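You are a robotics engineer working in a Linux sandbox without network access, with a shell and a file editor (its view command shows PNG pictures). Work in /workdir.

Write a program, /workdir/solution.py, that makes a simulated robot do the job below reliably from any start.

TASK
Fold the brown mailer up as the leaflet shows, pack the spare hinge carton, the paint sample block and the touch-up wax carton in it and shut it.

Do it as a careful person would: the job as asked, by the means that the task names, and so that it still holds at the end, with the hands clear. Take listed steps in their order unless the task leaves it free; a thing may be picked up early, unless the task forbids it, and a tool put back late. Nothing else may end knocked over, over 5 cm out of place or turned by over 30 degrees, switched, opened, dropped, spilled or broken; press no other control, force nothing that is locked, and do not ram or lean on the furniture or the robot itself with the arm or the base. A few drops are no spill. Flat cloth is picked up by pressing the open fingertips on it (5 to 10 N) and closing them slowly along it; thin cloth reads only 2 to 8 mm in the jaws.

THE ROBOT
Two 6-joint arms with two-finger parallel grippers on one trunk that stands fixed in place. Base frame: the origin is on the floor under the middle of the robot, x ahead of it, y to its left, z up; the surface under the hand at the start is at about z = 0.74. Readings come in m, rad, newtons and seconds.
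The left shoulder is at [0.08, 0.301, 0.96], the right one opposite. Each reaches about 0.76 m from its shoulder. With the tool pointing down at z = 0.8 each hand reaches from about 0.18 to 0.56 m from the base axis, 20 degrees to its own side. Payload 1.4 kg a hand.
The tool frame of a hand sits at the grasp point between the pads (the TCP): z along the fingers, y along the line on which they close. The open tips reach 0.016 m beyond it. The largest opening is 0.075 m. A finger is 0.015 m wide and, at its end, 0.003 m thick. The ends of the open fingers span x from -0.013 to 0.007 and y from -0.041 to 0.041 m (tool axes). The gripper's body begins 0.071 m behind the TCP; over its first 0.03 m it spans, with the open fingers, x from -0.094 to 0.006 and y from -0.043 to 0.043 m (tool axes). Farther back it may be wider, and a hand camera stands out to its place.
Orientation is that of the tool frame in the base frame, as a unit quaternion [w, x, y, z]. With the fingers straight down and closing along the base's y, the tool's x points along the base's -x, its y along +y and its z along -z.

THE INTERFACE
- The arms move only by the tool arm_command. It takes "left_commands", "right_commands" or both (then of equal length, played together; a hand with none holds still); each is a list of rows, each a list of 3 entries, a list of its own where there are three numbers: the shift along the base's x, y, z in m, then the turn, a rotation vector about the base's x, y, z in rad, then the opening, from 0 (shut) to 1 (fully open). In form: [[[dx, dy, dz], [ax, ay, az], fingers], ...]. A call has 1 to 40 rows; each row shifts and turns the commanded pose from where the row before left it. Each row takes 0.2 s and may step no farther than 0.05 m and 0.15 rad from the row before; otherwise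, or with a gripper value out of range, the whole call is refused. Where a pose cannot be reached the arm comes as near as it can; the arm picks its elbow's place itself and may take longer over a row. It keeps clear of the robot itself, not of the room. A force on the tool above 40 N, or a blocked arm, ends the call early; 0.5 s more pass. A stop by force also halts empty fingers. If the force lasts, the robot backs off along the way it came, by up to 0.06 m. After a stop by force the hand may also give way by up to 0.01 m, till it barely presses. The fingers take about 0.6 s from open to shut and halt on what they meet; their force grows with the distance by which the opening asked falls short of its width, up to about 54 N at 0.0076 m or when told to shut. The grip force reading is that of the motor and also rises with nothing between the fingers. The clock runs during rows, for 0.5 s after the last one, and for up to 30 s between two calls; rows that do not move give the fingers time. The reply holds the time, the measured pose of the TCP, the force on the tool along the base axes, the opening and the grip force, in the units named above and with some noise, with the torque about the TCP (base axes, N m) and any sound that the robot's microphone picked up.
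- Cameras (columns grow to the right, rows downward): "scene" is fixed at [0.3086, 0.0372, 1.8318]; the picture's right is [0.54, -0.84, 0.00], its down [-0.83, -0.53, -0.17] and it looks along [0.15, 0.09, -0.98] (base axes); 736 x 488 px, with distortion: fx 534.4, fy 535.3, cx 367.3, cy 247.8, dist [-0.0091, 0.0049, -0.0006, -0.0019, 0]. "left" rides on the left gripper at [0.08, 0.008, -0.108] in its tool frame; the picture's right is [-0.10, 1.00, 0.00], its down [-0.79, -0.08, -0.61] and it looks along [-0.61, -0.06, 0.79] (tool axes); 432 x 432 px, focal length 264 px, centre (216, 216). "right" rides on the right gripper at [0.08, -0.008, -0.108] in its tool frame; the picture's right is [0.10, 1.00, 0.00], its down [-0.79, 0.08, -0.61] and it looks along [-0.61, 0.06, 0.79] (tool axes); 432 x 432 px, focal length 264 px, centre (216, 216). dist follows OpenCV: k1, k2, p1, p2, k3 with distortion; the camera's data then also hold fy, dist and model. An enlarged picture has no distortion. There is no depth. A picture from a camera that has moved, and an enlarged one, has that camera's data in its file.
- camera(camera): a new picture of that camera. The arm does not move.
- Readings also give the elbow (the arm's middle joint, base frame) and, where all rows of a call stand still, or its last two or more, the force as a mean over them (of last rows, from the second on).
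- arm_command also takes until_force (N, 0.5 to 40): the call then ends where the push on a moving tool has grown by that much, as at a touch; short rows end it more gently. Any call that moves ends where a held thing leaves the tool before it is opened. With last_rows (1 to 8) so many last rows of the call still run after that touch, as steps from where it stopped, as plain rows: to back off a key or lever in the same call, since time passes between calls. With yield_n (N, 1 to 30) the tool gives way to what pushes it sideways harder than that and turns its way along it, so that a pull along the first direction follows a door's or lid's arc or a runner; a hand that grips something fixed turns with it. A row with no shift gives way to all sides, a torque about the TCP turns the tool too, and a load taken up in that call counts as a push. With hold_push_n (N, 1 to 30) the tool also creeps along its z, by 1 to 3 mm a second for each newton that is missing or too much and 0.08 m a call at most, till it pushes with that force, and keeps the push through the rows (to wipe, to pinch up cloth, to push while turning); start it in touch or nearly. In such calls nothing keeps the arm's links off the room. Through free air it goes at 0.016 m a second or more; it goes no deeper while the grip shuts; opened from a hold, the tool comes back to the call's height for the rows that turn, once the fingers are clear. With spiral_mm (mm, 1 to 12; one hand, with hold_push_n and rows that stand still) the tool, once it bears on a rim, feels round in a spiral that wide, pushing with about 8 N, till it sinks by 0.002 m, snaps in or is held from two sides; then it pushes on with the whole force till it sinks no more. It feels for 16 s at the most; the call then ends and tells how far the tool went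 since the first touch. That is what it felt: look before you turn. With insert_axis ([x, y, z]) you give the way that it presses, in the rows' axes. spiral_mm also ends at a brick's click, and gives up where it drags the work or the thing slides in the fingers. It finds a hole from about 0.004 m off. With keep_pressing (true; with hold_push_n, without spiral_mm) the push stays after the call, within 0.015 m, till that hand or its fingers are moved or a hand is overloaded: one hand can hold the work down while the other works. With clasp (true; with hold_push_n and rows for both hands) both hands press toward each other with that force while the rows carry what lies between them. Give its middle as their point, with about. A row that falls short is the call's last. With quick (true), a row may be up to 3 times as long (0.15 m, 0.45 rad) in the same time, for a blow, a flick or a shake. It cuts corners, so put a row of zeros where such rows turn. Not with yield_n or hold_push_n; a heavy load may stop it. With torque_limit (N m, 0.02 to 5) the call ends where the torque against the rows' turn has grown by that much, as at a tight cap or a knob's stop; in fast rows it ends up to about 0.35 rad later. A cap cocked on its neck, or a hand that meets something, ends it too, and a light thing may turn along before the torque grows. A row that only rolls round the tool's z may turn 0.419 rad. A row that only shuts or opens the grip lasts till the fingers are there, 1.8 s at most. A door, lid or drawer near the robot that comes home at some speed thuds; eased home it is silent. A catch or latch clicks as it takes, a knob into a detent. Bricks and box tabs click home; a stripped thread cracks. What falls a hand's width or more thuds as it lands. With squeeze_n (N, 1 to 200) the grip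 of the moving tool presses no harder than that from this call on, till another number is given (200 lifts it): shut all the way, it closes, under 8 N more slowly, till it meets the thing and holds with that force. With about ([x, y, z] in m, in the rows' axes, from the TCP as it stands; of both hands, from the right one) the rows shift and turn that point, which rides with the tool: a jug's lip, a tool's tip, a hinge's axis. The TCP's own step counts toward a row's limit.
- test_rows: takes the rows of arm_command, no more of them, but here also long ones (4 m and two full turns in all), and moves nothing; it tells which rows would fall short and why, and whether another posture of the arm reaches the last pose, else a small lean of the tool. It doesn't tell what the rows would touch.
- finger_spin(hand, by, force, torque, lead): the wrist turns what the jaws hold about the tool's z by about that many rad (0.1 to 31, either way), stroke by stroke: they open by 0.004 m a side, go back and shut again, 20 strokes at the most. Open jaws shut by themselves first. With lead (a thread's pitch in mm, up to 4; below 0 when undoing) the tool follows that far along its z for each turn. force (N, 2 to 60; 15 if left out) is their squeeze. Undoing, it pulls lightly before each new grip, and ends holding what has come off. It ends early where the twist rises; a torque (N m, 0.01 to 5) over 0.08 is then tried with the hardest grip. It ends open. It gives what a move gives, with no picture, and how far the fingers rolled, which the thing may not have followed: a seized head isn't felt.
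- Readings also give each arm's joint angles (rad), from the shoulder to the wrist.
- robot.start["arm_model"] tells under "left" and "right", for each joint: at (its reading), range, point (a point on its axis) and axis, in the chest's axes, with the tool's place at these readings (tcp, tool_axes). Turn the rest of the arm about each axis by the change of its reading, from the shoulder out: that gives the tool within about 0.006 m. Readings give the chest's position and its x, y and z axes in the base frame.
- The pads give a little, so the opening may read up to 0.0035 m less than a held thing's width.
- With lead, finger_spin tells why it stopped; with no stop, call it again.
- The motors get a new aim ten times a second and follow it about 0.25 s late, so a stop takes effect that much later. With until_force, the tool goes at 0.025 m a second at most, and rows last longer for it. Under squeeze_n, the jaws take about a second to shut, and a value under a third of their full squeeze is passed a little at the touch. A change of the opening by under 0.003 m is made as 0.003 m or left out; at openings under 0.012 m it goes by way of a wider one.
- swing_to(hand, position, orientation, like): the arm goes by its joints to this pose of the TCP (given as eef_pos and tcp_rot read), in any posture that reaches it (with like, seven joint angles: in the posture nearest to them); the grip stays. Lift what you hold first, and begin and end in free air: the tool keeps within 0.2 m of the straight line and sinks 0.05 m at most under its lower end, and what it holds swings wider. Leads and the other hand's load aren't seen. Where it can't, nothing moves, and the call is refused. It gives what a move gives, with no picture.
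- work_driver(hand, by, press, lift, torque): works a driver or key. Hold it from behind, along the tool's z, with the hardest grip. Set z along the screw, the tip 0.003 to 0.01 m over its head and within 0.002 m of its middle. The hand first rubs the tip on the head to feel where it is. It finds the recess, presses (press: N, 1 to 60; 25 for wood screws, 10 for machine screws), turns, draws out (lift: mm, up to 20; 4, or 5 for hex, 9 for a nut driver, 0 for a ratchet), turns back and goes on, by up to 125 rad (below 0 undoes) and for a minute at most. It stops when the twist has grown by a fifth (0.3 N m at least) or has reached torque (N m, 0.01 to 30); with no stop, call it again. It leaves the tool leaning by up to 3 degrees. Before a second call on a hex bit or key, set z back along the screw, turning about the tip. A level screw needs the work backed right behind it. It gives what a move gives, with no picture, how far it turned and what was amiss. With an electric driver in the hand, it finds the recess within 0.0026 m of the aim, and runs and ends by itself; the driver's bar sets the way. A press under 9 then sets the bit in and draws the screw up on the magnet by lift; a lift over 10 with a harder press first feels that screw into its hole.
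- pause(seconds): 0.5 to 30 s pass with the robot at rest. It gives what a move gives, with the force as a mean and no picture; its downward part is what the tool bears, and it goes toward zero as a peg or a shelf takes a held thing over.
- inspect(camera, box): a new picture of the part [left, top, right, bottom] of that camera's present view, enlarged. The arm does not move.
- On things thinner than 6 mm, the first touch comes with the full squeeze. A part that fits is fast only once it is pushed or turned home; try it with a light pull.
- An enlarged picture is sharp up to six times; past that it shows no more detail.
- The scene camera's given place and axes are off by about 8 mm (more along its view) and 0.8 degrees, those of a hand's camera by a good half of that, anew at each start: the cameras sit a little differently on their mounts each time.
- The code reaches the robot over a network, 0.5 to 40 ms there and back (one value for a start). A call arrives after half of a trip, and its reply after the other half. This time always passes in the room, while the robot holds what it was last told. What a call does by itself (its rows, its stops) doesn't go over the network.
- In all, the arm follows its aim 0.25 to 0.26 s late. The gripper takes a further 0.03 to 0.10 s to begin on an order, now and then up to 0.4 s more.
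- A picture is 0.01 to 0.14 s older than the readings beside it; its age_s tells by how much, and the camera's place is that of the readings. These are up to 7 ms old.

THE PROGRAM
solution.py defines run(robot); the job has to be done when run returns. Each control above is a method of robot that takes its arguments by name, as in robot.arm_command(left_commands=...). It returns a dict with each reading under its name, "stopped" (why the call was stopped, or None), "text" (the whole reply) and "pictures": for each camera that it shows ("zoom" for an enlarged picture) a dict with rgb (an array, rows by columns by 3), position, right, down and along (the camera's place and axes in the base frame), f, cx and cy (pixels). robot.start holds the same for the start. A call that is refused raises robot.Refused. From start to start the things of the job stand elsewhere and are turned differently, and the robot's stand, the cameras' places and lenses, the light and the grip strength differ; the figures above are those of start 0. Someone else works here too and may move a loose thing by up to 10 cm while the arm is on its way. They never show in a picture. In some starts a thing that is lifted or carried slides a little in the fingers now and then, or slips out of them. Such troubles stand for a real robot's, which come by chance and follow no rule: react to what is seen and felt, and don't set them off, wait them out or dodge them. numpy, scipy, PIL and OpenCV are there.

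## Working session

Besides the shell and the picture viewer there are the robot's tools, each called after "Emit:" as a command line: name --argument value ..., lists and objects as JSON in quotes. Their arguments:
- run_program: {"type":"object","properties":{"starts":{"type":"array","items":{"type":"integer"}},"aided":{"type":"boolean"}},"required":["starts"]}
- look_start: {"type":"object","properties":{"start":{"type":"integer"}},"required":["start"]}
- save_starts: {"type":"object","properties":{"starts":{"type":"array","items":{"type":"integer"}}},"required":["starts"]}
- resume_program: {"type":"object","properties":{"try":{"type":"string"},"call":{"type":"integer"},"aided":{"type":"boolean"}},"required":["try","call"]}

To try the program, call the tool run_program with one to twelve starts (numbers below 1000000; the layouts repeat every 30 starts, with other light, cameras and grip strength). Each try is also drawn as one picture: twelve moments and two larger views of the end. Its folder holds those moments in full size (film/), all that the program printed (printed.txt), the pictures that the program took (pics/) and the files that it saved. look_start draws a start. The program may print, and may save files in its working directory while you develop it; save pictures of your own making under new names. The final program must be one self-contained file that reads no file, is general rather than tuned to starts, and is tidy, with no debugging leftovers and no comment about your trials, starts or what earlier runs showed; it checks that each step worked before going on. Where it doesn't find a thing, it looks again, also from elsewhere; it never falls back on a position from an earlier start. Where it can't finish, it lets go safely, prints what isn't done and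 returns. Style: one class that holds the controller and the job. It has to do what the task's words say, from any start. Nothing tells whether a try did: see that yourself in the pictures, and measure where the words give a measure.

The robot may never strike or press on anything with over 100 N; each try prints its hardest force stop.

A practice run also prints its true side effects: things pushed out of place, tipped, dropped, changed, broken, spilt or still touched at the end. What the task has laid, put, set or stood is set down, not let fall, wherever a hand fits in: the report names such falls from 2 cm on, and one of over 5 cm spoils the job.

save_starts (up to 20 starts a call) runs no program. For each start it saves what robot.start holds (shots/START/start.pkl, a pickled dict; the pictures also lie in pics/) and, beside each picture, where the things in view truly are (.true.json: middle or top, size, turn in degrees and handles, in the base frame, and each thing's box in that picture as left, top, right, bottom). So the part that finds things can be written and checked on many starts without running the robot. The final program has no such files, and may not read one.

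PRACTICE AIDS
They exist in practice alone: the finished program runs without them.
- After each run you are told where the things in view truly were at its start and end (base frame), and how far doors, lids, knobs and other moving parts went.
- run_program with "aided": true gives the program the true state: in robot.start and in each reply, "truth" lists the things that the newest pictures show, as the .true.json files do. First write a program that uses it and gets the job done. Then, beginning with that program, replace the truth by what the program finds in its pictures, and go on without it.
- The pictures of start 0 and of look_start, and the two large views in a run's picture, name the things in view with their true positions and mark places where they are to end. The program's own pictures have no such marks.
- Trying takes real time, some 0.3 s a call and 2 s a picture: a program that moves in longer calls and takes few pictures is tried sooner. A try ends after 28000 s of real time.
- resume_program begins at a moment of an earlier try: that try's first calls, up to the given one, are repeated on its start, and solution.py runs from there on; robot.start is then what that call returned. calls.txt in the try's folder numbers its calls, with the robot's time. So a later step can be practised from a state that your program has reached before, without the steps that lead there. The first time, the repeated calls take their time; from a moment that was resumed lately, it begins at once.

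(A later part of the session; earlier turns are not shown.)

```bash
cd /workdir; cat dev/prims.py
```

```text
def other(h): return 'left' if h=='right' else 'right'
def natural(h,d):
    """tool x square to d, on the robot's side"""
    x=np.cross(Z,d); return x if x[0]<0 else -x
def slant(h,d,a,psi=None):
    x=natural(h,d); psi=np.clip(a-55,0,20) if psi is None else psi
    return rv(np.cross(d,x)*D(psi))@lean(d,a,x)
def press(b,h,p,R,f,up=0.03,side=np.zeros(3)):
    b.play(**{h:[W(p+up*Z,R,0)]},v=0.04,w=0.14)
    b.play(**{h:[W(p),W(F=-f*Z+side,n=3)]},v=0.015,log='hold')
def rise(b,h,dz=0.04,d=np.zeros(3)):
    p=b.goal[h].p
    b.play(**{h:[W(n=3),W(p+dz*Z),W(p+dz*Z+d)]},v=0.03)
def polar(d,a):
    c,s=np.cos(D(a)),np.sin(D(a)); return c*d+s*Z,c*Z-s*d
def edge_lift(b,h,H,d,L,N,top,tau,la=12,ti=-15,ya=-12,v=0.003):
    x=natural(h,d); c=-x
    R=rv(np.cross(c,-d)*D(ya))@rv(np.cross(c,-Z)*D(ti))@lean(d,la,x)
    o=R@np.array([-0.006 if ti>0 else 0.004,0.0375*np.sign(R[:,1]@d),0])
    Q=lambda p,F=(0,0,0),n=None: W(p-o,R,1,F=F,n=n)
    b.play(**{h:[Q(H+(L+0.018)*d+0.04*Z)]},v=0.04,w=0.14)
    b.play(**{h:[Q(H+(L+0.016)*d),W(F=-3*Z,n=3)]},v=0.012,hold=3)
    z0=(b.tip(h)-b.goal[h].p)[2]; H=H+z0*Z
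    b.play(**{h:[Q(H+L*d,-2.5*Z-3*d,4),W(F=-N*d-2.5*Z,n=4),W(F=-N*d-2.5*Z,n=2),Q(H+L*d+0.002*Z,-N*d,2)]},v=0.005,log='in z0=%.1f'%(z0*1000))
    for a0,a1 in((0,top/3),(top/3,2*top/3),(2*top/3,top)):
        ws=[]
        for al in np.linspace(a0,a1,4)[1:]:
            r,t=polar(d,al); ws.append(Q(H+0.004*Z+L*r,-N*r+tau/L*min(1,al/18)*t))
        b.play(**{h:ws},v=v,hold=1,log='a%d'%a1)
    p=b.goal[h].p
    b.play(**{h:[W(n=4),W(p+0.02*d),W(p+(0.035+L*(1-np.cos(D(top))))*d+0.01*Z)]},v=0.02,hold=1,log='off')
def arc(h,H,d,path,tau,N=0):
    """path: (angle, radius, lean)"""
    ws=[]
    for (a0,r0,l0),(a1,r1,l1) in zip(path,path[1:]):
        for k in np.linspace(0,1,int(abs(a1-a0)//12)+3)[1:]:
            a,rad=a0+k*(a1-a0),r0+k*(r1-r0); r,t=polar(d,a); T=tau/rad*min(1,a/18)
            ws.append(W(H+rad*r-0.004*t,slant(h,d,l0+k*(l1-l0)),0,F=T*t-(N+(0.8*T if r1<r0-0.01 else 0))*r))
    return ws
def sweep(b,h,H,d,path,tau,N=0,v=0.012,log='sweep',hold=2):
    b.play(**{h:arc(h,H,d,path,tau,N)},v=v,hold=hold,log=log)
def unfold(h,H,d,r,l0,l1):
    ws=[]
    for k in np.linspace(0,1,7):
        a=138-k*62; e,t=polar(d,a)
        ws.append(W(H+r*e-0.004*t,slant(h,d,l0+k*(l1-l0)),0,F=0.3/r*max(0,(a-85)/55)*t,n=3))
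    return ws+[W(H+r*Z+0.06*d,n=4)]
def under(b,h,H,d,L,la=55,deep=0.013):
    R=slant(h,d,la)
    b.play(**{h:[W(H+(L+0.02)*d+0.04*Z,R,0)]},v=0.04,w=0.14)
    b.play(**{h:[W(H+(L+0.02)*d+0.003*Z),W(F=-2*Z,n=2),W(H+(L-deep)*d+0.003*Z,F=-2*Z-1.5*d)]},v=0.01,hold=1,log='under')
def away(b,h,y=0.33):
    s=1 if h=='left' else -1
    p=b.goal[h].p
    b.play(**{h:[W(n=2),W([p[0],p[1],max(p[2],0.86)]),W([0.36,s*y,0.90],DOWN)]},v=0.04,w=0.14)
def swing(b,h,p,R,g=None):
    A=b.A[h]; q0=b.q[h]
    sols=[A.ik(np.array(p)-TIP*R[:,2],R,np.r_[q0[:5],r]) for r in(q0[5],1.5,-1.5)]
    q,e=min(sols,key=lambda x:round(x[1],3))
    if e>0.003: print('IKswing',h,e,q,p); raise Halt()
    n=int(np.abs(q-q0).max()/0.3)+1; ws=[]
    for k in np.arange(1,n+1)/n:
        a,Rk=A.fk(q0+k*(q-q0))[:2]; ws.append(W(a+TIP*Rk[:,2],Rk,g))
    b.play(**{h:ws},v=0.04,w=0.14)
def carry(b,h,to,yaw,sx,u0=0.045,la=10):
    U,V,P=boxframe(b); c=P(0,0,0); a=(yaw-b.T['brown mailer']['yaw']+180)%360-180
    s=-1 if h=='left' else 1
    R=lean(-V,6,sx*U); p=P(s*u0,-0.066,0.042)
    swing(b,h,p+0.07*Z,R,0.5)
    b.play(**{h:[W(p),W(g=0,n=6)]},v=0.015,squeeze_n=15,log='pinch')
    to=np.array([*to,0.74])
    b.play(**{h:[W(c+k*(to-c)+rv(Z*D(a*k))@(p-c),rv(Z*D(a*k))@R) for k in np.linspace(0,1,7)[1:]]},v=0.015,w=0.08,hold=2,log='carried')
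    p=b.goal[h].p
    b.play(**{h:[W(g=0.5,n=4),W(p+0.07*Z)]},v=0.02,log='free')
def hold_in(b,h,u=-0.05,v=-0.005,f=15):
    U,V,P=boxframe(b); s=1 if h=='left' else -1
    R=rv(-s*V*D(15))@lean(-V,22,-V)
    press(b,h,P(s*u,v,0.003),R,f,up=0.10)
def ear(b,h,sv,z=0.022,rad=0.04,la=40):
    """sv: -1 front, +1 back"""
    U,V,P=boxframe(b); s=-1 if h=='left' else 1; d=s*U; n=-sv*V
    H=P(s*0.100,sv*0.067,z)
    def Q(a,off,T,psi):
        c,k=np.cos(D(a)),np.sin(D(a)); r=c*d+k*n; t=c*n-k*d
        return W(H+rad*r-off*t,slant(h,d,la,psi),0,F=T*t-0.4*T*Z)
    psi=(lambda a:10+a*10/140) if sv<0 else (lambda a:a*25/140)
    w=Q(0,0.032,0,psi(0))
    b.play(**{h:[W(w.p+0.06*d+0.07*Z,w.R,0),W(w.p+0.05*d),w]},v=0.03,w=0.14)
    b.play(**{h:[Q(a,0.006,0.1/rad*min(1,a/20),psi(a)) for a in range(0,91,15)]},v=0.008,hold=1,log='ear90')
    b.play(**{h:[Q(a,0.005,0.1/rad,psi(a)) for a in range(105,136,15)]+[Q(145,0.005,4,psi(145))]},v=0.008,hold=2,log='ear140')
    b.take(b.robot.pause(seconds=10))
    w=Q(80,0.012,0,psi(80))
    b.play(**{h:[Q(120,0.005,1,psi(120)),Q(100,0.005,0.5,psi(100)),w,W(w.p+0.05*d+0.02*Z)]},v=0.012,hold=1,log='earoff')
def att(d,a,back):
    """lean toward d by a, then tip the hand toward the robot by back"""
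    x=natural(None,d)
    return rv(np.cross(Z,x)*D(back))@lean(d,a,x)
def side_under(b,h,v0=-0.02):
    U,V,P=boxframe(b); s=-1 if h=='left' else 1; d=s*U; o=other(h)
    R=lean(-V,6,-d); p=P(-s*0.04,-0.071,0.042)
    swing(b,o,p+0.07*Z,R,0.6)
    b.play(**{o:[W(p),W(g=0,n=6)]},v=0.015,squeeze_n=15,log='pinch')
    b.play(**{o:[W(P(-s*0.04,-0.0615,0.042)),W(P(-s*0.04,-0.058,0.075))]},v=0.01,hold=2,log='up')
    b.cam(h)
    under(b,h,P(s*0.1032,v0,0),d,0.1345,deep=0.02)
    b.cam(h)
    b.play(**{o:[W(P(-s*0.04,-0.0615,0.046)),W(g=0.5,n=4),W(p+0.07*Z)]},v=0.015,log='down')
    hold_in(b,o,u=-0.04,f=18)
def side_roll(b,h,v0=-0.02):
    U,V,P=boxframe(b); s=-1 if h=='left' else 1; d=s*U
    H=P(s*0.1032,v0,0.0015)
    def Q(H,a,rad,la,back,T,g=0):
        r,t=polar(d,a); R=att(d,la,back)
        return W(H+rad*r-0.004*t+0.0375*g*d,R,g,F=T*t)
    b.play(**{h:[Q(H,a,0.112,55,a/9,2*min(1,a/18)) for a in range(6,91,12)]},v=0.012,hold=2,log='wall90')
    b.cam(h)
    T=P(s*0.1015,v0,0.067)
    b.play(**{h:[Q(T,a,0.042,55-(a-90)*55/70,10+(a-90)/14,2+(a-90)/25) for a in range(100,161,10)]},v=0.008,hold=2,log='over')
    b.cam(h)
    b.play(**{h:[Q(T,160,0.042,0,15,5,g) for g in np.linspace(0.1,0.9,9)]},v=0.008,hold=2,log='open')
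    b.cam(h)
    R=att(d,0,15)
    G=lambda ui,z,w,F: W(P(s*(ui+w/2),v0,z),R,w/0.075,F=F)
    b.play(**{h:[G(0.063,0.055,0.0675,-5*Z),G(0.066,0.05,0.05,-5*Z),G(0.07,0.035,0.042,-5*Z)]},v=0.005,hold=2,log='down')
    b.cam(h)
    r=b.play(**{h:[G(0.08,0.025,0.028,-4*Z),G(0.088,0.02,0.02,-3*Z),G(0.0985,0.02,0,-3*Z)]},v=0.004,hold=5,log='pinch',squeeze_n=30)
    print(r['text'][-300:])
    b.cam(h)
    b.play(**{h:[W(g=0.5,n=4),W(P(s*0.0985,v0-0.02,0.12))]},v=0.015,log='free')
def wall_up(b,h,sv):
    U,V,P=boxframe(b); s=-1 if h=='left' else 1; d=s*U
    R=slant(h,d,45,10) if sv>0 else att(d,30,0)
    Q=lambda v,F=0,u=0.08,z=0.045: W(P(s*u,sv*v,z),R,0,F=-sv*F*V)
    if sv>0: b.play(**{h:[Q(0.02,u=0.22,z=0.11),Q(0.12,u=0.2),Q(0.12)]},v=0.03,w=0.14)
    else: b.play(**{h:[Q(0.02,u=0.2,z=0.14),Q(0.11,z=0.1,u=0.1),Q(0.11)]},v=0.03,w=0.14)
    b.play(**{h:[Q(0.085),Q(0.068,2.5)]},v=0.008,hold=2,log='wallup')
    b.play(**{h:[Q(0.074,0.5),Q(0.085)]},v=0.003)
    b.play(**{h:[Q(0.12),Q(0.12,u=0.2),Q(0.02,u=0.22,z=0.11)] if sv>0 else [Q(0.11),Q(0.11,z=0.12)]},v=0.03,log='walloff')
def roll(b,h,v0=-0.015):
    U,V,P=boxframe(b); s=-1 if h=='left' else 1; d=s*U
    R=att(d,0,15)
    G=lambda ui,z,w,F=(0,0,0): W(P(s*(ui+w/2),v0,z),R,w/0.075,F=F)
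    b.play(**{h:[G(0.17,0.13,0.07),G(0.16,0.085,0.07)]},v=0.03,w=0.14)
    b.play(**{h:[G(0.10,0.09,0.07,-1.5*d-1*Z),G(0.07,0.085,0.07,-1.5*d-3*Z)]},v=0.008,hold=1,log='over')
    b.play(**{h:[G(0.063,0.068,0.07,-1*d-4*Z),G(0.063,0.055,0.065,-5*Z),G(0.064,0.048,0.05,-5*Z)]},v=0.005,hold=2,log='down')
    b.cam(h)
    b.play(**{h:[G(0.07,0.035,0.042,-5*Z)]},v=0.004,hold=2,log='down2')
    b.cam(h)
    r=b.play(**{h:[G(0.08,0.025,0.028,-4*Z),G(0.088,0.02,0.02,-3*Z),G(0.0985,0.02,0,-3*Z)]},v=0.004,hold=5,log='pinch',squeeze_n=30)
    print([l for l in r['text'].splitlines() if 'sound' in l or 'click' in l], [k for k in r if 'sound' in k])
    b.cam(h)
    b.play(**{h:[W(g=0.5,n=4),W(P(s*0.0985,v0-0.02,0.12))]},v=0.015,log='free')
def roll2(b,h,v0=-0.005,back=28):
    U,V,P=boxframe(b); s=-1 if h=='left' else 1; d=s*U
    def G(uo,z,w,la,F=(0,0,0)):
        "outer finger pad at uo,z"
        R=att(d,la,back); y=R[:,1]*np.sign(R[:,1]@d)
        return W(P(s*uo,v0,z)-y*w/2,R,w/0.075,F=F)
    b.play(**{h:[G(0.2,0.12,0.075,45),G(0.18,0.04,0.075,45)]},v=0.03,w=0.14)
    b.play(**{h:[G(0.13,0.047,0.075,45,-2*d),G(0.105,0.052,0.07,45,-4*d)]},v=0.008,hold=1,log='wall')
    b.cam(h)
    b.play(**{h:[G(0.105,0.055,0.05,35,-4*d),G(0.105,0.055,0.042,15,-3*d-4*Z),G(0.105,0.05,0.04,5,-3*d-5*Z)]},v=0.005,w=0.06,hold=2,log='down')
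    b.cam(h)
    b.play(**{h:[G(0.105,0.035,0.037,0,-2*d-6*Z)]},v=0.003,hold=2,log='down2')
    b.cam(h)
    r=b.play(**{h:[G(0.105,0.025,0.025,0,-5*Z),G(0.105,0.02,0.018,0,-3*Z),G(0.0985,0.02,0,0,-3*Z)]},v=0.003,hold=5,log='pinch',squeeze_n=30)
    print([l for l in r['text'].splitlines() if 'sound' in l or 'click' in l], [k for k in r if 'sound' in k])
    b.cam(h)
    b.play(**{h:[W(g=0.5,n=4),W(P(s*0.0985,v0-0.04,0.12))]},v=0.015,log='free')
def trim(b,h,dirs,k=0.8):
    e=b.tip(h)-b.goal[h].p
    for t in dirs: b.off[h]=b.off[h]-k*(e@t)*t
def ear(b,h,sv,z=0.022,rad=0.04,la=40,top=142):
    """sv: -1 front, +1 back"""
    U,V,P=boxframe(b); s=-1 if h=='left' else 1; d=s*U; n=-sv*V
    H=P(s*0.100,sv*0.067,z)
    def Q(a,off,T):
        c,k=np.cos(D(a)),np.sin(D(a)); r=c*d+k*n; t=c*n-k*d
        return W(H+rad*r-off*t,slant(h,d,la,10+a*10/140 if sv<0 else a*25/140),0,F=T*t-0.4*T*Z)
    w=Q(0,0.032,0)
    b.play(**{h:[W(w.p+0.06*d+0.07*Z,w.R,0),W(w.p+0.05*d),w]},v=0.03,w=0.14)
    b.play(**{h:[Q(a,0.006,0.1/rad*min(1,a/20)) for a in range(0,91,15)]},v=0.008,hold=1,log='ear90')
    trim(b,h,[U,V])
    b.play(**{h:[Q(a,0.005,0.1/rad) for a in (105,120)]},v=0.008,hold=1,log='ear120')
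    trim(b,h,[U,V])
    b.play(**{h:[Q(a,0.005,0.1/rad) for a in (130,top)]},v=0.008,hold=1,log='ear140')
    trim(b,h,[U,V])
    b.play(**{h:[Q(top,0.005,0.1/rad)]},v=0.008,hold=1,log='ear140')
    b.take(b.robot.pause(seconds=10))
    w=Q(80,0.012,0); b.off[h]=np.zeros(3)
    b.play(**{h:[Q(120,0.005,1),Q(100,0.005,0.5),w,W(w.p+0.05*d+0.02*Z)]},v=0.012,hold=1,log='earoff')
    p=b.goal[h].p; b.play(**{h:W(p+0.07*Z)})
def hold_in(b,h,u=-0.05,v=-0.005,f=15):
    U,V,P=boxframe(b); s=1 if h=='left' else -1
    swing(b,h,P(s*u,v,0.11),att(-s*U,22,20),0)
    press(b,h,P(s*u,v,0.003),b.goal[h].R,f,up=0.03)
def prebend(b,h,v0=-0.015):
    U,V,P=boxframe(b); s=-1 if h=='left' else 1; d=s*U
    H=P(s*0.1032,v0,0.0015)
    def Q(a,T,off=0.004):
        r,t=polar(d,a); return W(H+0.112*r-off*t,att(d,55,a/9),0,F=T*t)
    b.play(**{h:[Q(a,2*min(1,a/18)) for a in range(6,91,12)]},v=0.012,hold=2,log='wall90')
    b.play(**{h:[Q(70,1),Q(50,0),Q(40,0,0.012)]},v=0.012,hold=2,log='back')
def hold_ears(b,h,f=14):
    U,V,P=boxframe(b); s=-1 if h=='left' else 1; d=s*U
    R=frame(-Z,x=d); R=rv(np.cross(Z,d)*D(8))@rv(np.cross(Z,-V)*D(0))@R
    swing(b,h,P(s*0.10,0,0.11),R,1)
    b.cam(h)
    b.play(**{h:[W(P(s*0.10,0,0.066)),W(P(s*0.10,0,0.064),F=-6*Z,n=3)]},v=0.008,hold=1,log='onears')
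    b.cam(h)
    b.play(**{h:[W(P(s*0.10,0,0.06),g=g,F=-8*Z,n=1) for g in np.linspace(0.95,0.65,7)]+[W(F=-f*Z,n=3)]},v=0.008,hold=1,log='closed')
    b.cam(h)
def roll3(b,h,v0=-0.005,back=28):
    U,V,P=boxframe(b); s=-1 if h=='left' else 1; d=s*U
    H=P(s*0.1032,v0,0.0015)
    def Q(H,a,rad,la,bk,T,g=0,N=0):
        r,t=polar(d,a); R=att(d,la,bk)
        return W(H+rad*r-0.004*t+0.0375*g*d,R,g,F=T*t-N*r)
    b.play(**{h:[Q(H,a,0.11,55,a/6,2*(a-48)/42,N=1.5*(a-48)/42) for a in range(48,91,7)]},v=0.012,hold=2,log='wall90')
    T=P(s*0.1015,v0,0.067)
    b.play(**{h:[Q(T,a,0.042,55-(a-90)*55/70,15+(a-90)*(back-15)/70,2+(a-90)/25) for a in range(100,161,10)]},v=0.008,hold=2,log='over')
    b.play(**{h:[Q(T,160,0.042,0,back,5,g) for g in np.linspace(0.1,0.9,9)]},v=0.008,hold=2,log='open')
    b.cam(h)
    R=att(d,0,back)
    G=lambda ui,z,w,F: W(P(s*(ui+w/2),v0,z),R,w/0.075,F=F)
    b.play(**{h:[G(0.063,0.055,0.0675,-5*Z),G(0.066,0.05,0.045,-5*Z),G(0.07,0.035,0.037,-5*Z)]},v=0.005,hold=2,log='down')
    b.cam(h)
    r=b.play(**{h:[G(0.08,0.025,0.026,-4*Z),G(0.088,0.02,0.018,-3*Z),G(0.0995,0.02,0,-3*Z)]},v=0.004,hold=5,log='pinch',squeeze_n=30)
    print([l for l in r['text'].splitlines() if 'sound' in l or 'click' in l], [k for k in r if 'sound' in k])
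    b.cam(h)
    b.play(**{h:[W(g=0.5,n=4),W(P(s*0.0985,v0-0.04,0.12))]},v=0.015,log='free')
def hold_ear(b,h,f=12):
    U,V,P=boxframe(b); s=-1 if h=='left' else 1; d=s*U
    R=att(d,10,42)
    swing(b,h,P(s*0.106,0.01,0.10),R,0.6)
    b.play(**{h:[W(P(s*0.106,0.043,0.04)),W(g=0,n=6)]},v=0.012,squeeze_n=15,log='earpinch')
    b.play(**{h:[W(P(s*0.10,0.028,0.034),F=-f*Z,n=6)]},v=0.008,hold=2,log='eardown')
    b.cam(h)
def roll4(b,h,a0=39,v0=-0.01,back=36,w=0.05):
    U,V,P=boxframe(b); s=-1 if h=='left' else 1; d=s*U
    H=P(s*0.1032,v0,0.0015); T=P(s*0.1015,v0,0.067)
    def Q(H,a,rad,la,bk,T,N=0):
        r,t=polar(d,a); R=att(d,la,bk); y=R[:,1]*np.sign(R[:,1]@d)
        return W(H+rad*r-0.004*t+y*w/2,R,w/0.075,F=T*t-N*r)
    def G(uo,z,w,la,F=(0,0,0)):
        R=att(d,la,back); y=R[:,1]*np.sign(R[:,1]@d)
        return W(P(s*uo,v0,z)-y*w/2,R,w/0.075,F=F)
    q=Q(H,a0-4,0.112,45,10,0)
    b.play(**{h:[W(q.p+0.05*d,q.R,q.g),q]},v=0.02)
    b.play(**{h:[Q(H,a,0.112,45,10+(a-a0)/3,2*(a-a0)/45,N=1.0*(a-a0)/45) for a in np.linspace(a0,90,7)]},v=0.012,hold=2,log='wall90')
    b.play(**{h:[Q(T,a,0.044,45-(a-90)/5,27+(a-90)*(back-27)/70,2+(a-90)/30) for a in range(100,161,10)]},v=0.008,hold=2,log='over')
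    b.cam(h)
    b.play(**{h:[G(0.105,0.055,0.048,28,-4*d-2*Z),G(0.105,0.055,0.042,15,-3*d-4*Z),G(0.105,0.05,0.04,5,-3*d-5*Z)]},v=0.005,w=0.06,hold=2,log='down')
    b.cam(h)
    b.play(**{h:[G(0.105,0.035,0.037,0,-2*d-6*Z)]},v=0.003,hold=2,log='down2')
    r=b.play(**{h:[G(0.105,0.028,0.025,0,-5*Z),G(0.105,0.025,0.018,0,-3*Z),G(0.0995,0.025,0,0,-3*Z)]},v=0.003,hold=5,log='pinch',squeeze_n=20)
    print([l for l in r['text'].splitlines() if 'sound' in l or 'click' in l], [k for k in r if 'sound' in k])
    b.cam(h)
    r=b.play(**{h:[W(F=-20*Z,n=4)]},hold=3,log='press')
    print([l for l in r['text'].splitlines() if 'sound' in l or 'click' in l], [k for k in r if 'sound' in k])
    b.play(**{h:[W(n=3),W(g=0.5,n=4)]},v=0.015,log='free')
    b.play(**{h:[W(P(s*0.0985,v0-0.05,0.12))]},v=0.015,log='free')
def back_up(b,h):
    U,V,P=boxframe(b); s=-1 if h=='left' else 1; d=s*U
    R=slant(h,d,42,10)
    Q=lambda v,F=0,u=0.085,z=0.04: W(P(s*u,v,z),R,0,F=-F*V)
    b.play(**{h:[Q(0.0,u=0.25,z=0.06),Q(0.115,u=0.23),Q(0.115)]},v=0.03,w=0.14)
    b.play(**{h:[Q(0.085),Q(0.069,2.5)]},v=0.008,hold=2,log='wallup')
    b.play(**{h:[Q(0.073,0.5),Q(0.083)]},v=0.003)
    b.play(**{h:[Q(0.11),Q(0.11,u=0.23),Q(0.0,u=0.25,z=0.06)]},v=0.03,log='walloff')
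def hold_front(b,h,f=10):
    U,V,P=boxframe(b); s=-1 if h=='left' else 1; d=s*U
    R=rv(np.cross(Z,d)*D(16))@lean(-V,12,d)
    swing(b,h,P(s*0.065,-0.08,0.11),R,0.6)
    b.play(**{h:[W(P(s*0.065,-0.068,0.045)),W(g=0,n=6)]},v=0.015,squeeze_n=15,log='pinch')
    b.play(**{h:[W(P(s*0.065,-0.0615,0.045),rv(np.cross(Z,d)*D(16))@lean(-V,2,d),F=-f*Z,n=6)]},v=0.008,hold=2,log='front')
def hold_in(b,h,u=-0.035,v=0.012,f=15):
    U,V,P=boxframe(b); s=1 if h=='left' else -1
    R=att(-s*U,12,30); p=P(s*u,v,0.003)
    swing(b,h,p-0.045*V+0.1*Z,R,0)
    b.play(**{h:[W(p+0.025*Z-0.006*V),W(p,n=3),W(F=-f*Z,n=3)]},v=0.02,log='hold')
def leave_in(b,h):
    U,V,P=boxframe(b); p=b.goal[h].p
    b.play(**{h:[W(n=3),W(p+0.025*Z-0.006*V),W(p-0.045*V+0.1*Z)]},v=0.02)
def fake(b,c,yaw):
    if type(b.robot).__name__=='Fake': b.T['brown mailer'].update(centre=[*c,0.741],yaw=yaw)
def square(b,h,to,yaw=-90,f=10):
    U,V,P=boxframe(b); c=P(0,0,0); a=(yaw-b.T['brown mailer']['yaw']+180)%360-180
    p,R=b.goal[h].p,b.goal[h].R; to=np.array([*to,0.74])
    b.play(**{h:[W(n=2)]+[W(c+k*(to-c)+rv(Z*D(a*k))@(p-c),rv(Z*D(a*k))@R) for k in np.linspace(0,1,4)[1:]]+[W(F=-f*Z,n=3)]},v=0.012,w=0.06,hold=1,log='square')
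    fake(b,to[:2],yaw)
def hold_ears(b,h,f=18):
    U,V,P=boxframe(b); s=-1 if h=='left' else 1; d=s*U
    R=lean(d,43,-d)
    swing(b,h,P(s*0.16,-0.03,0.13),R,1)
    b.play(**{h:[W(P(s*0.085,0,0.10))]},v=0.02)
    b.cam(h)
    b.play(**{h:[W(P(s*0.085,0,0.068)),W(P(s*0.085,0,0.066),F=-7*Z,n=3)]},v=0.008,hold=1,log='onears')
    b.play(**{h:[W(P(s*0.085,0,0.062),g=g,F=-9*Z,n=1) for g in np.linspace(0.95,0.65,7)]+[W(F=-f*Z,n=3)]},v=0.008,hold=1,log='closed')
    b.cam(h)
def lid_back(b,h,to=-55):
    U,V,P=boxframe(b); s=-1 if h=='left' else 1; d=s*U
    R=att(d,10,52); H=P(s*0.03,0.0615,0.066)
    def Q(a,off,T):
        r,t=polar(V,90+a); return W(H+0.095*r+off*t,R,0,F=-T*t)
    swing(b,h,Q(14,0.04,0).p,R,0)
    b.play(**{h:[Q(a,0.004,3*min(1,(15-a)/20)) for a in np.linspace(14,to,8)]},v=0.012,hold=2,log='lidback')
    b.play(**{h:[Q(-30,0.004,1),Q(-15,0.004,0),Q(14,0.03,0)]},v=0.02,hold=1,log='lidoff')
def snd(r):
    x=[l for l in r['text'].splitlines() if 'sound' in l or 'click' in l or 'hear' in l]
    if x: print(x,[k for k in r if 'sound' in k or 'hear' in k])
def roll4(b,h,a0=39,v0=-0.005,back=20,w=0.05):
    U,V,P=boxframe(b); s=-1 if h=='left' else 1; d=s*U
    H=P(s*0.1032,v0,0.0015); T=P(s*0.1015,v0,0.067)
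    def Q(H,a,rad,la,bk,T,N=0):
        r,t=polar(d,a); R=att(d,la,bk); y=R[:,1]*np.sign(R[:,1]@d)
        return W(H+rad*r-0.004*t+y*w/2,R,w/0.075,F=T*t-N*r)
    def G(uo,z,w,la,F=(0,0,0)):
        R=att(d,la,back); y=R[:,1]*np.sign(R[:,1]@d)
        return W(P(s*uo,v0,z)-y*w/2,R,w/0.075,F=F)
    q=Q(H,a0-4,0.112,45,10,0)
    swing(b,h,q.p+0.05*d+0.08*Z,q.R,q.g)
    b.play(**{h:[W(q.p+0.05*d,q.R,q.g),q]},v=0.02)
    b.play(**{h:[Q(H,a,0.112,45,10,2*(a-a0)/45,N=1.0*(a-a0)/45) for a in np.linspace(a0,90,7)]},v=0.012,hold=2,log='wall90')
    b.play(**{h:[Q(T,a,0.044,45-(a-90)/5,10+(a-90)*(back-10)/70,2+(a-90)/30) for a in range(100,161,10)]},v=0.008,hold=2,log='over')
    b.play(**{h:[G(0.105,0.055,0.048,28,-4*d-2*Z),G(0.105,0.055,0.042,15,-3*d-4*Z),G(0.105,0.05,0.04,5,-3*d-5*Z)]},v=0.005,w=0.06,hold=2,log='down')
    snd(b.play(**{h:[G(0.105,0.035,0.037,0,-2*d-6*Z)]},v=0.003,hold=2,log='down2'))
    snd(b.play(**{h:[G(0.105,0.03,0.025,0,-5*Z),G(0.105,0.03,0.018,0,-3*Z),G(0.0995,0.03,0,0,-3*Z)]},v=0.003,hold=5,log='pinch',squeeze_n=20))
    b.cam(h)
    snd(b.play(**{h:[W(F=-15*Z,n=4)]},hold=3,log='press'))
    b.play(**{h:[W(n=3),W(g=0.6,n=4)]},v=0.015,hold=2,log='free')
    b.cam(h)
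def press_ears(b,h,g1,f=18,u=0.085):
    U,V,P=boxframe(b); s=-1 if h=='left' else 1; d=s*U
    b.play(**{h:[W(P(s*u,0,0.08),g=1,n=4)]},v=0.01,hold=1); trim(b,h,[U,V]); b.play(**{h:[W(P(s*u,0,0.072))]},v=0.005,hold=1,log='above')
    b.play(**{h:[W(P(s*u,0,0.066),F=-7*Z,n=4)]},v=0.008,hold=1,log='onears')
    b.play(**{h:[W(P(s*u,0,0.062),g=g,F=-9*Z,n=1) for g in np.linspace(0.95,g1,7)]+[W(F=-f*Z,n=3)]},v=0.008,hold=1,log='closed')
    b.cam(h)
def hold_ears(b,h,f=18):
    U,V,P=boxframe(b); s=-1 if h=='left' else 1; d=s*U
    R=lean(d,43,-d)
    swing(b,h,P(s*0.16,-0.03,0.13),R,1)
    b.play(**{h:[W(P(s*0.085,0,0.10))]},v=0.02)
    press_ears(b,h,0.55,f)
def clamp_ears(b,h,back=32,v0=0.006,f=12):
    U,V,P=boxframe(b); s=-1 if h=='left' else 1; d=s*U
    R=att(d,0,back)
    swing(b,h,P(s*0.108,-0.03,0.11),R,0.7)
    b.play(**{h:[W(P(s*0.108,v0,0.05)),W(P(s*0.108,v0,0.024))]},v=0.012,hold=1,log='astride')
    b.cam(h)
    for k in range(2):
        b.play(**{h:[W(P(s*0.102,v0,0.024),g=0,n=6)]},hold=3,squeeze_n=6,log='pinch')
        b.play(**{h:[W(F=-6*Z,n=2),W(P(s*0.102,v0,0.003),F=-11*Z),W(F=-(11+f)*Z,n=3)]},v=0.004,hold=2,log='slid')
        b.cam(h)
        if k==0:
            b.play(**{h:[W(F=-8*Z,n=2)]}); b.play(**{h:[W(g=0.25,F=-8*Z,n=3)]}); b.play(**{h:[W(n=2),W(P(s*0.102,v0,0.024))]},v=0.01,hold=1,log='up')
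    b.play(**{h:[W(F=-(5+f)*Z,g=0,n=4)]},squeeze_n=25,log='tight')
def ang(b,s,h='right'): print(s,'[%.1f]'%b.r['time'],*['%s=%.1f'%(k,b.T[n]['now'])+('' if n in b.seen else '?') for k,n in(('O',h+' outer wall'),('T',h+' wall top'),('I',h+' inner wall'),('FW','front wall'),('BW','back wall'),('FE',h+' front ear'),('BE',h+' back ear'))],'t',b.T['brown mailer']['tilt'],b.force(h).round().astype(int),'w%.1f'%(1000*b.r[h+'_gripper_width']),np.round(1000*(b.tip(h)-b.goal[h].p)).astype(int))
```

```bash
cd /workdir; cat dev/geo.py; for f in g4 g5 g6 h4 h15; do echo "# ---- $f"; cat dev/$f.py; done; cat dev/mk.sh; cat dev/dry.py
```

```text
"""card panels and hand shapes for offline clearance checks"""
import numpy as np
from scipy.spatial.transform import Rotation as Rot
from scipy.spatial import cKDTree
def _p(name,parent,hinge,out,pts): return name,(parent,np.array(hinge)/1e3,np.array(out,float),np.array(pts)/1e3)
PAN=dict([_p('B',None,(0,0),(0,1),[(-103,-61.5),(103,-61.5),(103,61.5),(-103,61.5)]),
 _p('FW','B',(0,-61.5),(0,-1),[(-100,-61.5),(100,-61.5),(100,-126),(-100,-126)]),
 _p('BW','B',(0,61.5),(0,1),[(-100,61.5),(100,61.5),(100,126.3),(-100,126.3)]),
 _p('L','BW',(0,126.3),(0,1),[(-92,126.3),(92,126.3),(92,246.1),(-92,246.1)]),
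 _p('TF','L',(0,246.1),(0,1),[(-87,246.1),(87,246.1),(87,285),(82,298),(69,303),(-69,303),(-82,298),(-87,285)])])
for n,s in(('L',-1),('R',1)):
    m=lambda pts,t=1:[(s*a,t*b) for a,b in pts]
    ear=[(100,124.5),(132,122.5),(157,109),(157,68),(154,64.8),(100,64.5)]
    PAN.update([_p(n+'FE','FW',(s*100,0),(s,0),m(ear,-1)),_p(n+'BE','BW',(s*100,0),(s,0),m(ear)),
     _p(n+'LW','L',(s*92,0),(s,0),m([(92,238),(147,219),(147,178),(136,158),(122,142),(107,131),(92,128)])),
     _p(n+'OW','B',(s*103.2,0),(s,0),m([(103.2,-62.8),(168.2,-62.8),(168.2,62.8),(103.2,62.8)])),
     _p(n+'WT',n+'OW',(s*168.2,0),(s,0),m([(168.2,-59.5),(175.2,-59.5),(175.2,59.5),(168.2,59.5)])),
     _p(n+'IW',n+'WT',(s*175.2,0),(s,0),m([(175.2,-59.5),(237.7,-56.5),(237.7,56.5),(175.2,59.5)]))])
def frames(ang):
    F={}
    for n,(par,h,o,pts) in PAN.items():
        if par is None: F[n]=(np.eye(3),np.array([0,0,0.0015])); continue
        R0,t0=F[par]; ax=np.cross([*o,0],[0,0,1]); Q=Rot.from_rotvec(ax*np.radians(ang.get(n,0))).as_matrix(); h=np.array([*h,0])
        F[n]=(R0@Q,t0+R0@(h-Q@h))
    return F
def dist(n,F,X):
    R,t=F[n]; Y=(X-t)@R; P=PAN[n][3]; a=P; b=np.roll(P,-1,0); e=b-a
    d=Y[:,None,:2]-a; k=np.clip((d*e).sum(-1)/(e*e).sum(-1),0,1); de=np.linalg.norm(d-k[...,None]*e,axis=-1).min(1)
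    cr=e[:,0]*d[...,1]-e[:,1]*d[...,0]; ins=(cr>=0).all(1)|(cr<=0).all(1)
    return np.hypot(np.where(ins,0,de),Y[:,2])-0.0015
def cyl(a,b,r,st=0.007):
    a,b=np.array(a,float),np.array(b,float); L=np.linalg.norm(b-a); z=(b-a)/L; x=np.cross(z,[0.3,0.5,0.8]); x/=np.linalg.norm(x); y=np.cross(z,x)
    th=np.linspace(0,2*np.pi,max(4,int(2*np.pi*r/st)),endpoint=False)
    return (a+np.linspace(0,L,int(L/st)+2)[:,None,None]*z+r*(np.cos(th)[:,None]*x+np.sin(th)[:,None]*y)).reshape(-1,3)
def hand(w):
    H={'tip':[],'fing':[],'plate':[]}
    for t in np.arange(0,0.0871,0.003):
        x0=max(-0.094,-0.007-max(0,t-0.005)*1.05); th=min(0.024,0.003+0.268*t)
        for sg in(-1,1):
            for x,k in((0.006,'fing'),(x0,'plate'),((x0+0.006)/2,'fing')):
                for y in(w/2,w/2+th): H['tip' if t<0.01 else k].append((x,sg*y,0.016-t))
    Y=max(0.045,w/2+0.024)
    g=np.array([(x,y,z) for x in np.linspace(-0.094,0.006,15) for y in np.linspace(-Y,Y,15) for z in np.linspace(-0.101,-0.071,5)])
    H['body']=g[(np.abs(g[:,0]+0.044)>0.049)|(np.abs(g[:,1])>Y-1e-6)|(g[:,2]>-0.072)]
    H['motor']=cyl((-0.044,0,-0.1),(-0.044,0,-0.2),0.029)
    H['cam']=np.r_[cyl((0.074,0,-0.12),(0.102,0,-0.12),0.016),cyl((-0.015,0,-0.12),(0.074,0,-0.12),0.005)]
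    return {k:np.array(v) for k,v in H.items()}
_H={}
def cloud(A,q,g):
    p,R,P,Ax=A.fk(q); w=round(g*0.075,3)
    if w not in _H: _H[w]=hand(w)
    C={k:p+v@R.T for k,v in _H[w].items()}
    C['wrist']=np.r_[cyl(P[4],P[4]+0.053*Ax[4],0.03),cyl(P[3]-0.035*Ax[3],P[3]+0.035*Ax[3],0.031),cyl(P[4]+0.02*Ax[4],P[3],0.025)]
    C['arm']=cyl(P[3],P[3]+0.6*(P[2]-P[3]),0.028,0.012)
    return C
# ---- g4
def main(robot):
    b=Rob(robot); b.restore(37); U,V,P=boxframe(b); L,F='left','right'
    HB=P(0,0.0615,0.0015)
    sweep(b,L,HB,V,[(2,0.228,55),(22,0.225,76),(22,0.13,78)],0.15)
    sweep(b,L,HB,V,[(22,0.13,78),(46,0.13,72)],0.33)
    p=b.goal[L].p
    b.play(left=[W(P(0,0.22,0.055),slant(L,V,76)),W(P(0,0.33,0.05)),W(P(0,0.33,0.15),slant(L,V,15)),W(P(0,0.13,0.14))],v=0.03,log='off')
    rise(b,F,0.05,-0.16*V)
    press(b,L,P(0,0.10,0.003),slant(L,V,15),5,up=0.05)
    u0=-0.035
    under(b,F,P(u0,-0.0615,0),-V,0.0645)
    rise(b,L,0.04)
    press(b,L,P(u0,0.005,0.003),slant(L,V,28),22)
    U,V,P=boxframe(b)
    H=P(u0,-0.0615,0.0015)
    sweep(b,F,H,-V,[(5,0.052,55),(45,0.052,55)],0.33,2,v=0.008)
    sweep(b,F,H,-V,[(45,0.052,55),(90,0.05,55)],0.33,0,v=0.008)
    sweep(b,F,H,-V,[(90,0.05,55),(120,0.05,60)],0.33,0,v=0.008)
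    sweep(b,F,H,-V,[(120,0.05,60),(143,0.05,65)],0.45,0,v=0.008)
    b.cam('right')
    rise(b,L,0.04); 
    b.play(left=[W(P(0,0.13,0.14)),W(P(0,0.33,0.15)),W(P(0,0.33,0.05),slant(L,V,76))],v=0.03,log='round')
    U,V,P=boxframe(b); HB=P(u0,0.0615,0.0015)
    sweep(b,L,HB,V,[(10,0.26,76),(22,0.13,78)],0.1)
    sweep(b,L,HB,V,[(22,0.13,78),(90,0.13,60)],0.33)
    sweep(b,L,HB,V,[(90,0.13,60),(120,0.13,50)],0.33)
    sweep(b,L,HB,V,[(120,0.13,50),(148,0.13,40)],0.35)
    b.zoom(P(0,0.0,0),0.3)
# ---- g5
def main(robot):
    b=Rob(robot); b.restore(42); U,V,P=boxframe(b); L,F='left','right'; u0=-0.035
    HB=P(u0,0.0615,0.0015); HF=P(u0,-0.0615,0.0015)
    sweep(b,L,HB,V,[(38,0.12,78),(65,0.11,72),(75,0.048,68)],0.3)
    sweep(b,L,HB,V,[(75,0.048,68),(115,0.05,55)],0.33)
    sweep(b,L,HB,V,[(115,0.05,55),(143,0.052,45)],0.4,v=0.008)
    b.play(left=W(F=-10*Z-4*V,n=3),hold=2,log='down')
    b.take(robot.pause(seconds=10)); print(b.angles())
    b.cam('left')
    b.play(left=unfold(L,HB,V,0.05,45,60),right=unfold(F,HF,-V,0.05,65,60),hold=2,log='away')
    b.cam('scene'); print(b.angles())
    b.zoom(P(0,0.0,0),0.3); b.cam('left')
# ---- g6
def fake(b,c,yaw):
    if type(b.robot).__name__=='Fake': b.T['brown mailer'].update(centre=[*c,0.741],yaw=yaw)
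def main(robot):
    b=Rob(robot); b.restore(43); U,V,P=boxframe(b); L,R='left','right'
    away(b,R); away(b,L,0.36)
    shift_item(b,R,'touch-up wax carton',(0.32,-0.45)); away(b,R)
    carry(b,R,(0.42,-0.02),-55,-1); fake(b,(0.42,-0.02),-55)
    b.cam('scene'); print(b.angles())
    p=b.goal[R].p; b.play(right=W(p+[-0.02,-0.07,0.02]))
    carry(b,R,(0.42,0),-90,1); fake(b,(0.42,0),-90)
    away(b,R,0.28)
    b.cam('scene'); print(b.angles())
    hold_in(b,L)
    ear(b,R,-1); b.cam('right'); ear(b,R,1); b.cam('right')
    U,V,P=boxframe(b)
    b.zoom(P(0,0.0,0),0.3); print(b.angles())
# ---- h4
def main(robot):
    b=Rob(robot); b.restore(46); U,V,P=boxframe(b); L,R='left','right'
    rise(b,L,0.11); away(b,L); rise(b,R,0.07)
    hold_in(b,R); ear(b,L,-1); ear(b,L,1)
    rise(b,R,0.11); away(b,R)
    side_under(b,R); prebend(b,R)
    rise(b,L,0.11); hold_ears(b,L)
    roll3(b,R)
    b.cam(R)
    b.zoom(P(0,0.0,0),0.3); print(b.angles())
# ---- h15
def main(robot):
    b=Rob(robot); b.restore(71); U,V,P=boxframe(b); L,R='left','right'; h=R; d=U
    expect(b,"ROW RWT RIW RFE RBE L",FW=86,BW=83)
    Q=lambda z,back,w,F=(0,0,0),v=0.034,n=None: W(P(0.105-w/2,v,z),att(d,0,back),w/0.075,F=F,n=n)
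    b.play(right=[Q(0.032,48,0.028,v=0.02)],v=0.006,w=0.06,hold=1); ang(b,'lean'); U,V,P=boxframe(b)
    b.mem['at']={R:-0.087}
    for f in(3,20):
        snd(b.play(right=[Q(0.02,48,0.028,-f*Z,n=4,v=0.025)],hold=1)); ang(b,'palm%d'%f)
    snd(b.play(right=[Q(0.02,48,0.01,-8*Z,n=3,v=0.025)],hold=0,squeeze_n=30)); ang(b,'w10')
    snd(b.play(right=[W(g=0,F=-8*Z,n=4),W(F=-22*Z,n=4)],hold=2,squeeze_n=30)); ang(b,'shut')
    snd(b.play(right=[W(g=0.2,F=-22*Z,n=5)],hold=2)); ang(b,'open')
    snd(b.play(right=[W(F=-28*Z,n=5)],hold=2)); ang(b,'palm28')
    snd(b.play(right=[W(n=3),W(g=0.6,n=4)],v=0.015,hold=2)); ang(b,'free')
#!/bin/sh
cat /workdir/dev/lib.py "$@" > /workdir/solution.py
"""dry.py [start] [time]: runs solution.py on a fake robot (kinematics and clearance only)"""
import sys,pickle,json,numpy as np,os,io,contextlib
sys.path.insert(0,'/workdir'); sys.path.insert(0,'/workdir/dev'); os.makedirs('/tmp/dry',exist_ok=True); os.chdir('/tmp/dry')
import solution as S, geo
from scipy.spatial import cKDTree
from scipy.spatial.transform import Rotation as Rot
st=int(sys.argv[1]) if len(sys.argv)>1 else 16
class Fake:
    Refused=RuntimeError
    def __init__(s):
        s.start=pickle.load(open(f'/workdir/shots/{st}/start.pkl','rb'))
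        s.start['truth']=json.load(open(f'/workdir/shots/{st}/pics/000_scene.true.json'))['things']
        s.start['time']=float(sys.argv[2]) if len(sys.argv)>2 else 0
        s.r=dict(s.start); s.r.pop('truth')
        if s.start['time']: s.start['truth']=[]
    def arm_command(s,**kw):
        s.r=dict(s.r)
        for h in('left','right'):
            rows=kw.get(h+'_commands')
            if not rows: continue
            n=len(rows)
            b=S.BOT; g=b.goal[h]
            s.r[h+'_eef_pos']=list(g.p-0.016*g.R[:,2]); q=Rot.from_matrix(g.R).as_quat(); s.r[h+'_tcp_rot']=[q[3],*q[:3]]
        s.r['time']+=0.2*n+0.5
        return s.r
    def camera(s,camera): return dict(s.r,pictures={camera:s.start['pictures'][camera]})
    def inspect(s,camera,box): return dict(s.r,pictures={'zoom':s.start['pictures'][camera]})
    def pause(s,seconds): return s.r
o=S.Rob.__init__
def init(s,r): o(s,r); S.BOT=s; s.check=check
def check(b,qs,log):
    ab=lambda n:''.join(w[0] for w in n.split()).upper()
    ang={ab(n):t['now'] for n,t in b.T.items() if 'now' in t}; ang.update(b.mem.get('ang',{}))
    F=geo.frames(ang); U,V,P=S.boxframe(b); B=np.stack([U,V,S.Z],1); hit={}
    skip=b.mem.get('skip','').split()
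    n=len(next(iter(qs.values())))
    for i in range(n):
        C={h:geo.cloud(b.A[h],*(qs[h][i] if h in qs else (b.q[h],b.g[h]))) for h in b.A}
        for h in qs:
            for k,X in C[h].items():
                Y=(X-P(0,0,0))@B
                if k!='tip' and Y[:,2].min()<0.004: hit[h[0],k,'table']=min(hit.get((h[0],k,'table'),(9,)),(Y[:,2].min(),i))
                for pn in geo.PAN:
                    if pn in skip or (k=='tip' and pn=='B'): continue
                    d=geo.dist(pn,F,Y).min()
                    if d<0.007: hit[h[0],k,pn]=min(hit.get((h[0],k,pn),(9,)),(max(d,0),i))
        d=cKDTree(np.concatenate(list(C['left'].values()))).query(np.concatenate(list(C['right'].values())),distance_upper_bound=0.03)[0].min()
        if d<0.03: hit['l','r','']=min(hit.get(('l','r',''),(9,)),(d,i))
    if hit: print('IK~',log or sys._getframe(2).f_code.co_name+':%d'%sys._getframe(2).f_lineno,' '.join(f'{h}.{k}/{p}={d*1000:.0f}@{i+1}' for (h,k,p),(d,i) in hit.items()),'of',n)
S.Rob.__init__=init
buf=io.StringIO()
with contextlib.redirect_stdout(buf): S.run(Fake())
L=buf.getvalue().splitlines(); print(len(L),'lines;',*[l for l in L if l.startswith(('IK','halt'))],'| last: '+str([l[:12] for l in L[-2:]]),sep='\n')
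```

```bash
cd /workdir; ls runs | tail -20; ls shots/16 shots/16/pics; cat shots/16/pics/*scene*.true.json | head -c 9000
```

```text
055_start16
056_start16
057_start16
058_start16
059_start16
060_start16
061_start16
062_start16
063_start16
064_start16
065_start25
066_start25
067_start25
068_start16
069_start16
070_start16
071_start16
072_start16
073_start16
074_start16
shots/16:
pics
start.pkl

shots/16/pics:
000_left.json
000_left.png
000_left.true.json
000_right.json
000_right.png
000_right.true.json
000_scene.json
000_scene.png
000_scene.true.json
{"time_s": 0.0, "things": [{"name": "brown mailer", "centre": [0.429, -0.071, 0.741], "size": [0.206, 0.123, 0.003], "yaw": 0.0, "tilt": 0, "foot_top_z": [0.74, 0.743], "box": [335, 182, 422, 250]}, {"name": "spare hinge carton", "centre": [0.408, 0.501, 0.75], "size": [0.085, 0.048, 0.02], "yaw": -63.0, "tilt": 0, "foot_top_z": [0.74, 0.76], "box": [272, 409, 296, 450]}, {"name": "brown mailer inside", "top": [0.429, -0.067, 0.743], "size": [0.162, 0.096], "yaw": 0.0}, {"name": "paint sample block", "centre": [0.252, 0.528, 0.748], "size": [0.08, 0.05, 0.016], "yaw": -93.0, "tilt": 0, "foot_top_z": [0.74, 0.756], "box": [323, 450, 360, 486]}, {"name": "touch-up wax carton", "centre": [0.399, -0.301, 0.749], "size": [0.08, 0.03, 0.018], "yaw": 15.0, "tilt": 0, "foot_top_z": [0.74, 0.758]}, {"name": "brown mailer left wall top", "centre": [0.257, -0.071, 0.741], "moves": "turns", "axis": [0.0, 1.0, 0.0], "pivot": [0.261, -0.071, 0.741], "now": 0.0, "shut_open": [90.0, 0.0], "box": [430, 221, 448, 260]}, {"name": "brown mailer left outer wall", "centre": [0.293, -0.071, 0.741], "moves": "turns", "axis": [0.0, 1.0, 0.0], "pivot": [0.326, -0.071, 0.741], "now": 0.0, "shut_open": [90.0, 0.0], "box": [407, 213, 447, 261]}, {"name":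 "brown mailer left inner wall", "centre": [0.222, -0.071, 0.741], "handles": [[0.198, -0.071, 0.741]], "moves": "turns", "axis": [0.0, 1.0, 0.0], "pivot": [0.254, -0.071, 0.741], "now": 0.0, "shut_open": [90.0, 0.0], "box": [433, 222, 471, 268]}, {"name": "brown mailer left back ear", "centre": [0.301, 0.021, 0.741], "handles": [[0.279, 0.017, 0.741]], "moves": "turns", "axis": [0.0, 1.0, 0.0], "pivot": [0.329, 0.024, 0.741], "now": 0.0, "shut_open": [90.0, 0.0], "box": [396, 250, 424, 275]}, {"name": "brown mailer left front ear", "centre": [0.302, -0.164, 0.741], "handles": [[0.28, -0.16, 0.741]], "moves": "turns", "axis": [0.0, 1.0, 0.0], "pivot": [0.329, -0.166, 0.741], "now": -0.0, "shut_open": [90.0, 0.0], "box": [427, 197, 449, 216]}, {"name": "brown mailer back wall", "centre": [0.429, 0.023, 0.741], "moves": "turns", "axis": [1.0, 0.0, 0.0], "pivot": [0.429, -0.01, 0.741], "now": -0.0, "shut_open": [90.0, 0.0], "box": [325, 221, 405, 272]}, {"name": "brown mailer left lid wing", "centre": [0.312, 0.116, 0.741], "handles": [[0.289, 0.129, 0.741]], "moves": "turns", "axis": [0.0, 1.0, 0.0], "pivot": [0.337, 0.114, 0.741], "now": 0.0, "shut_open": [90.0, 0.0], "box": [375, 272, 404, 312]}, {"name": "brown mailer front wall", "centre": [0.429, -0.165, 0.741], "moves": "turns", "axis": [-1.0, 0.0, 0.0], "pivot": [0.429, -0.132, 0.741], "now": 0.0, "shut_open": [90.0, 0.0], "box": [355, 164, 429, 202]}, {"name": "brown mailer lid", "centre": [0.429, 0.115, 0.741], "moves": "turns", "axis": [1.0, 0.0, 0.0], "pivot": [0.429, 0.055, 0.741], "now": -0.0, "shut_open": [90.0, 0.0], "box": [306, 243, 393, 313]}, {"name": "brown mailer right outer wall", "centre": [0.565, -0.071, 0.741], "moves": "turns", "axis": [0.0, -1.0, 0.0], "pivot": [0.532, -0.071, 0.741], "now": 0.0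, "shut_open": [90.0, 0.0], "box": [312, 173, 354, 220]}, {"name": "brown mailer right back ear", "centre": [0.556, 0.022, 0.741], "handles": [[0.578, 0.018, 0.741]], "moves": "turns", "axis": [0.0, -1.0, 0.0], "pivot": [0.529, 0.024, 0.741], "now": 0.0, "shut_open": [90.0, 0.0], "box": [308, 214, 335, 240]}]}
```

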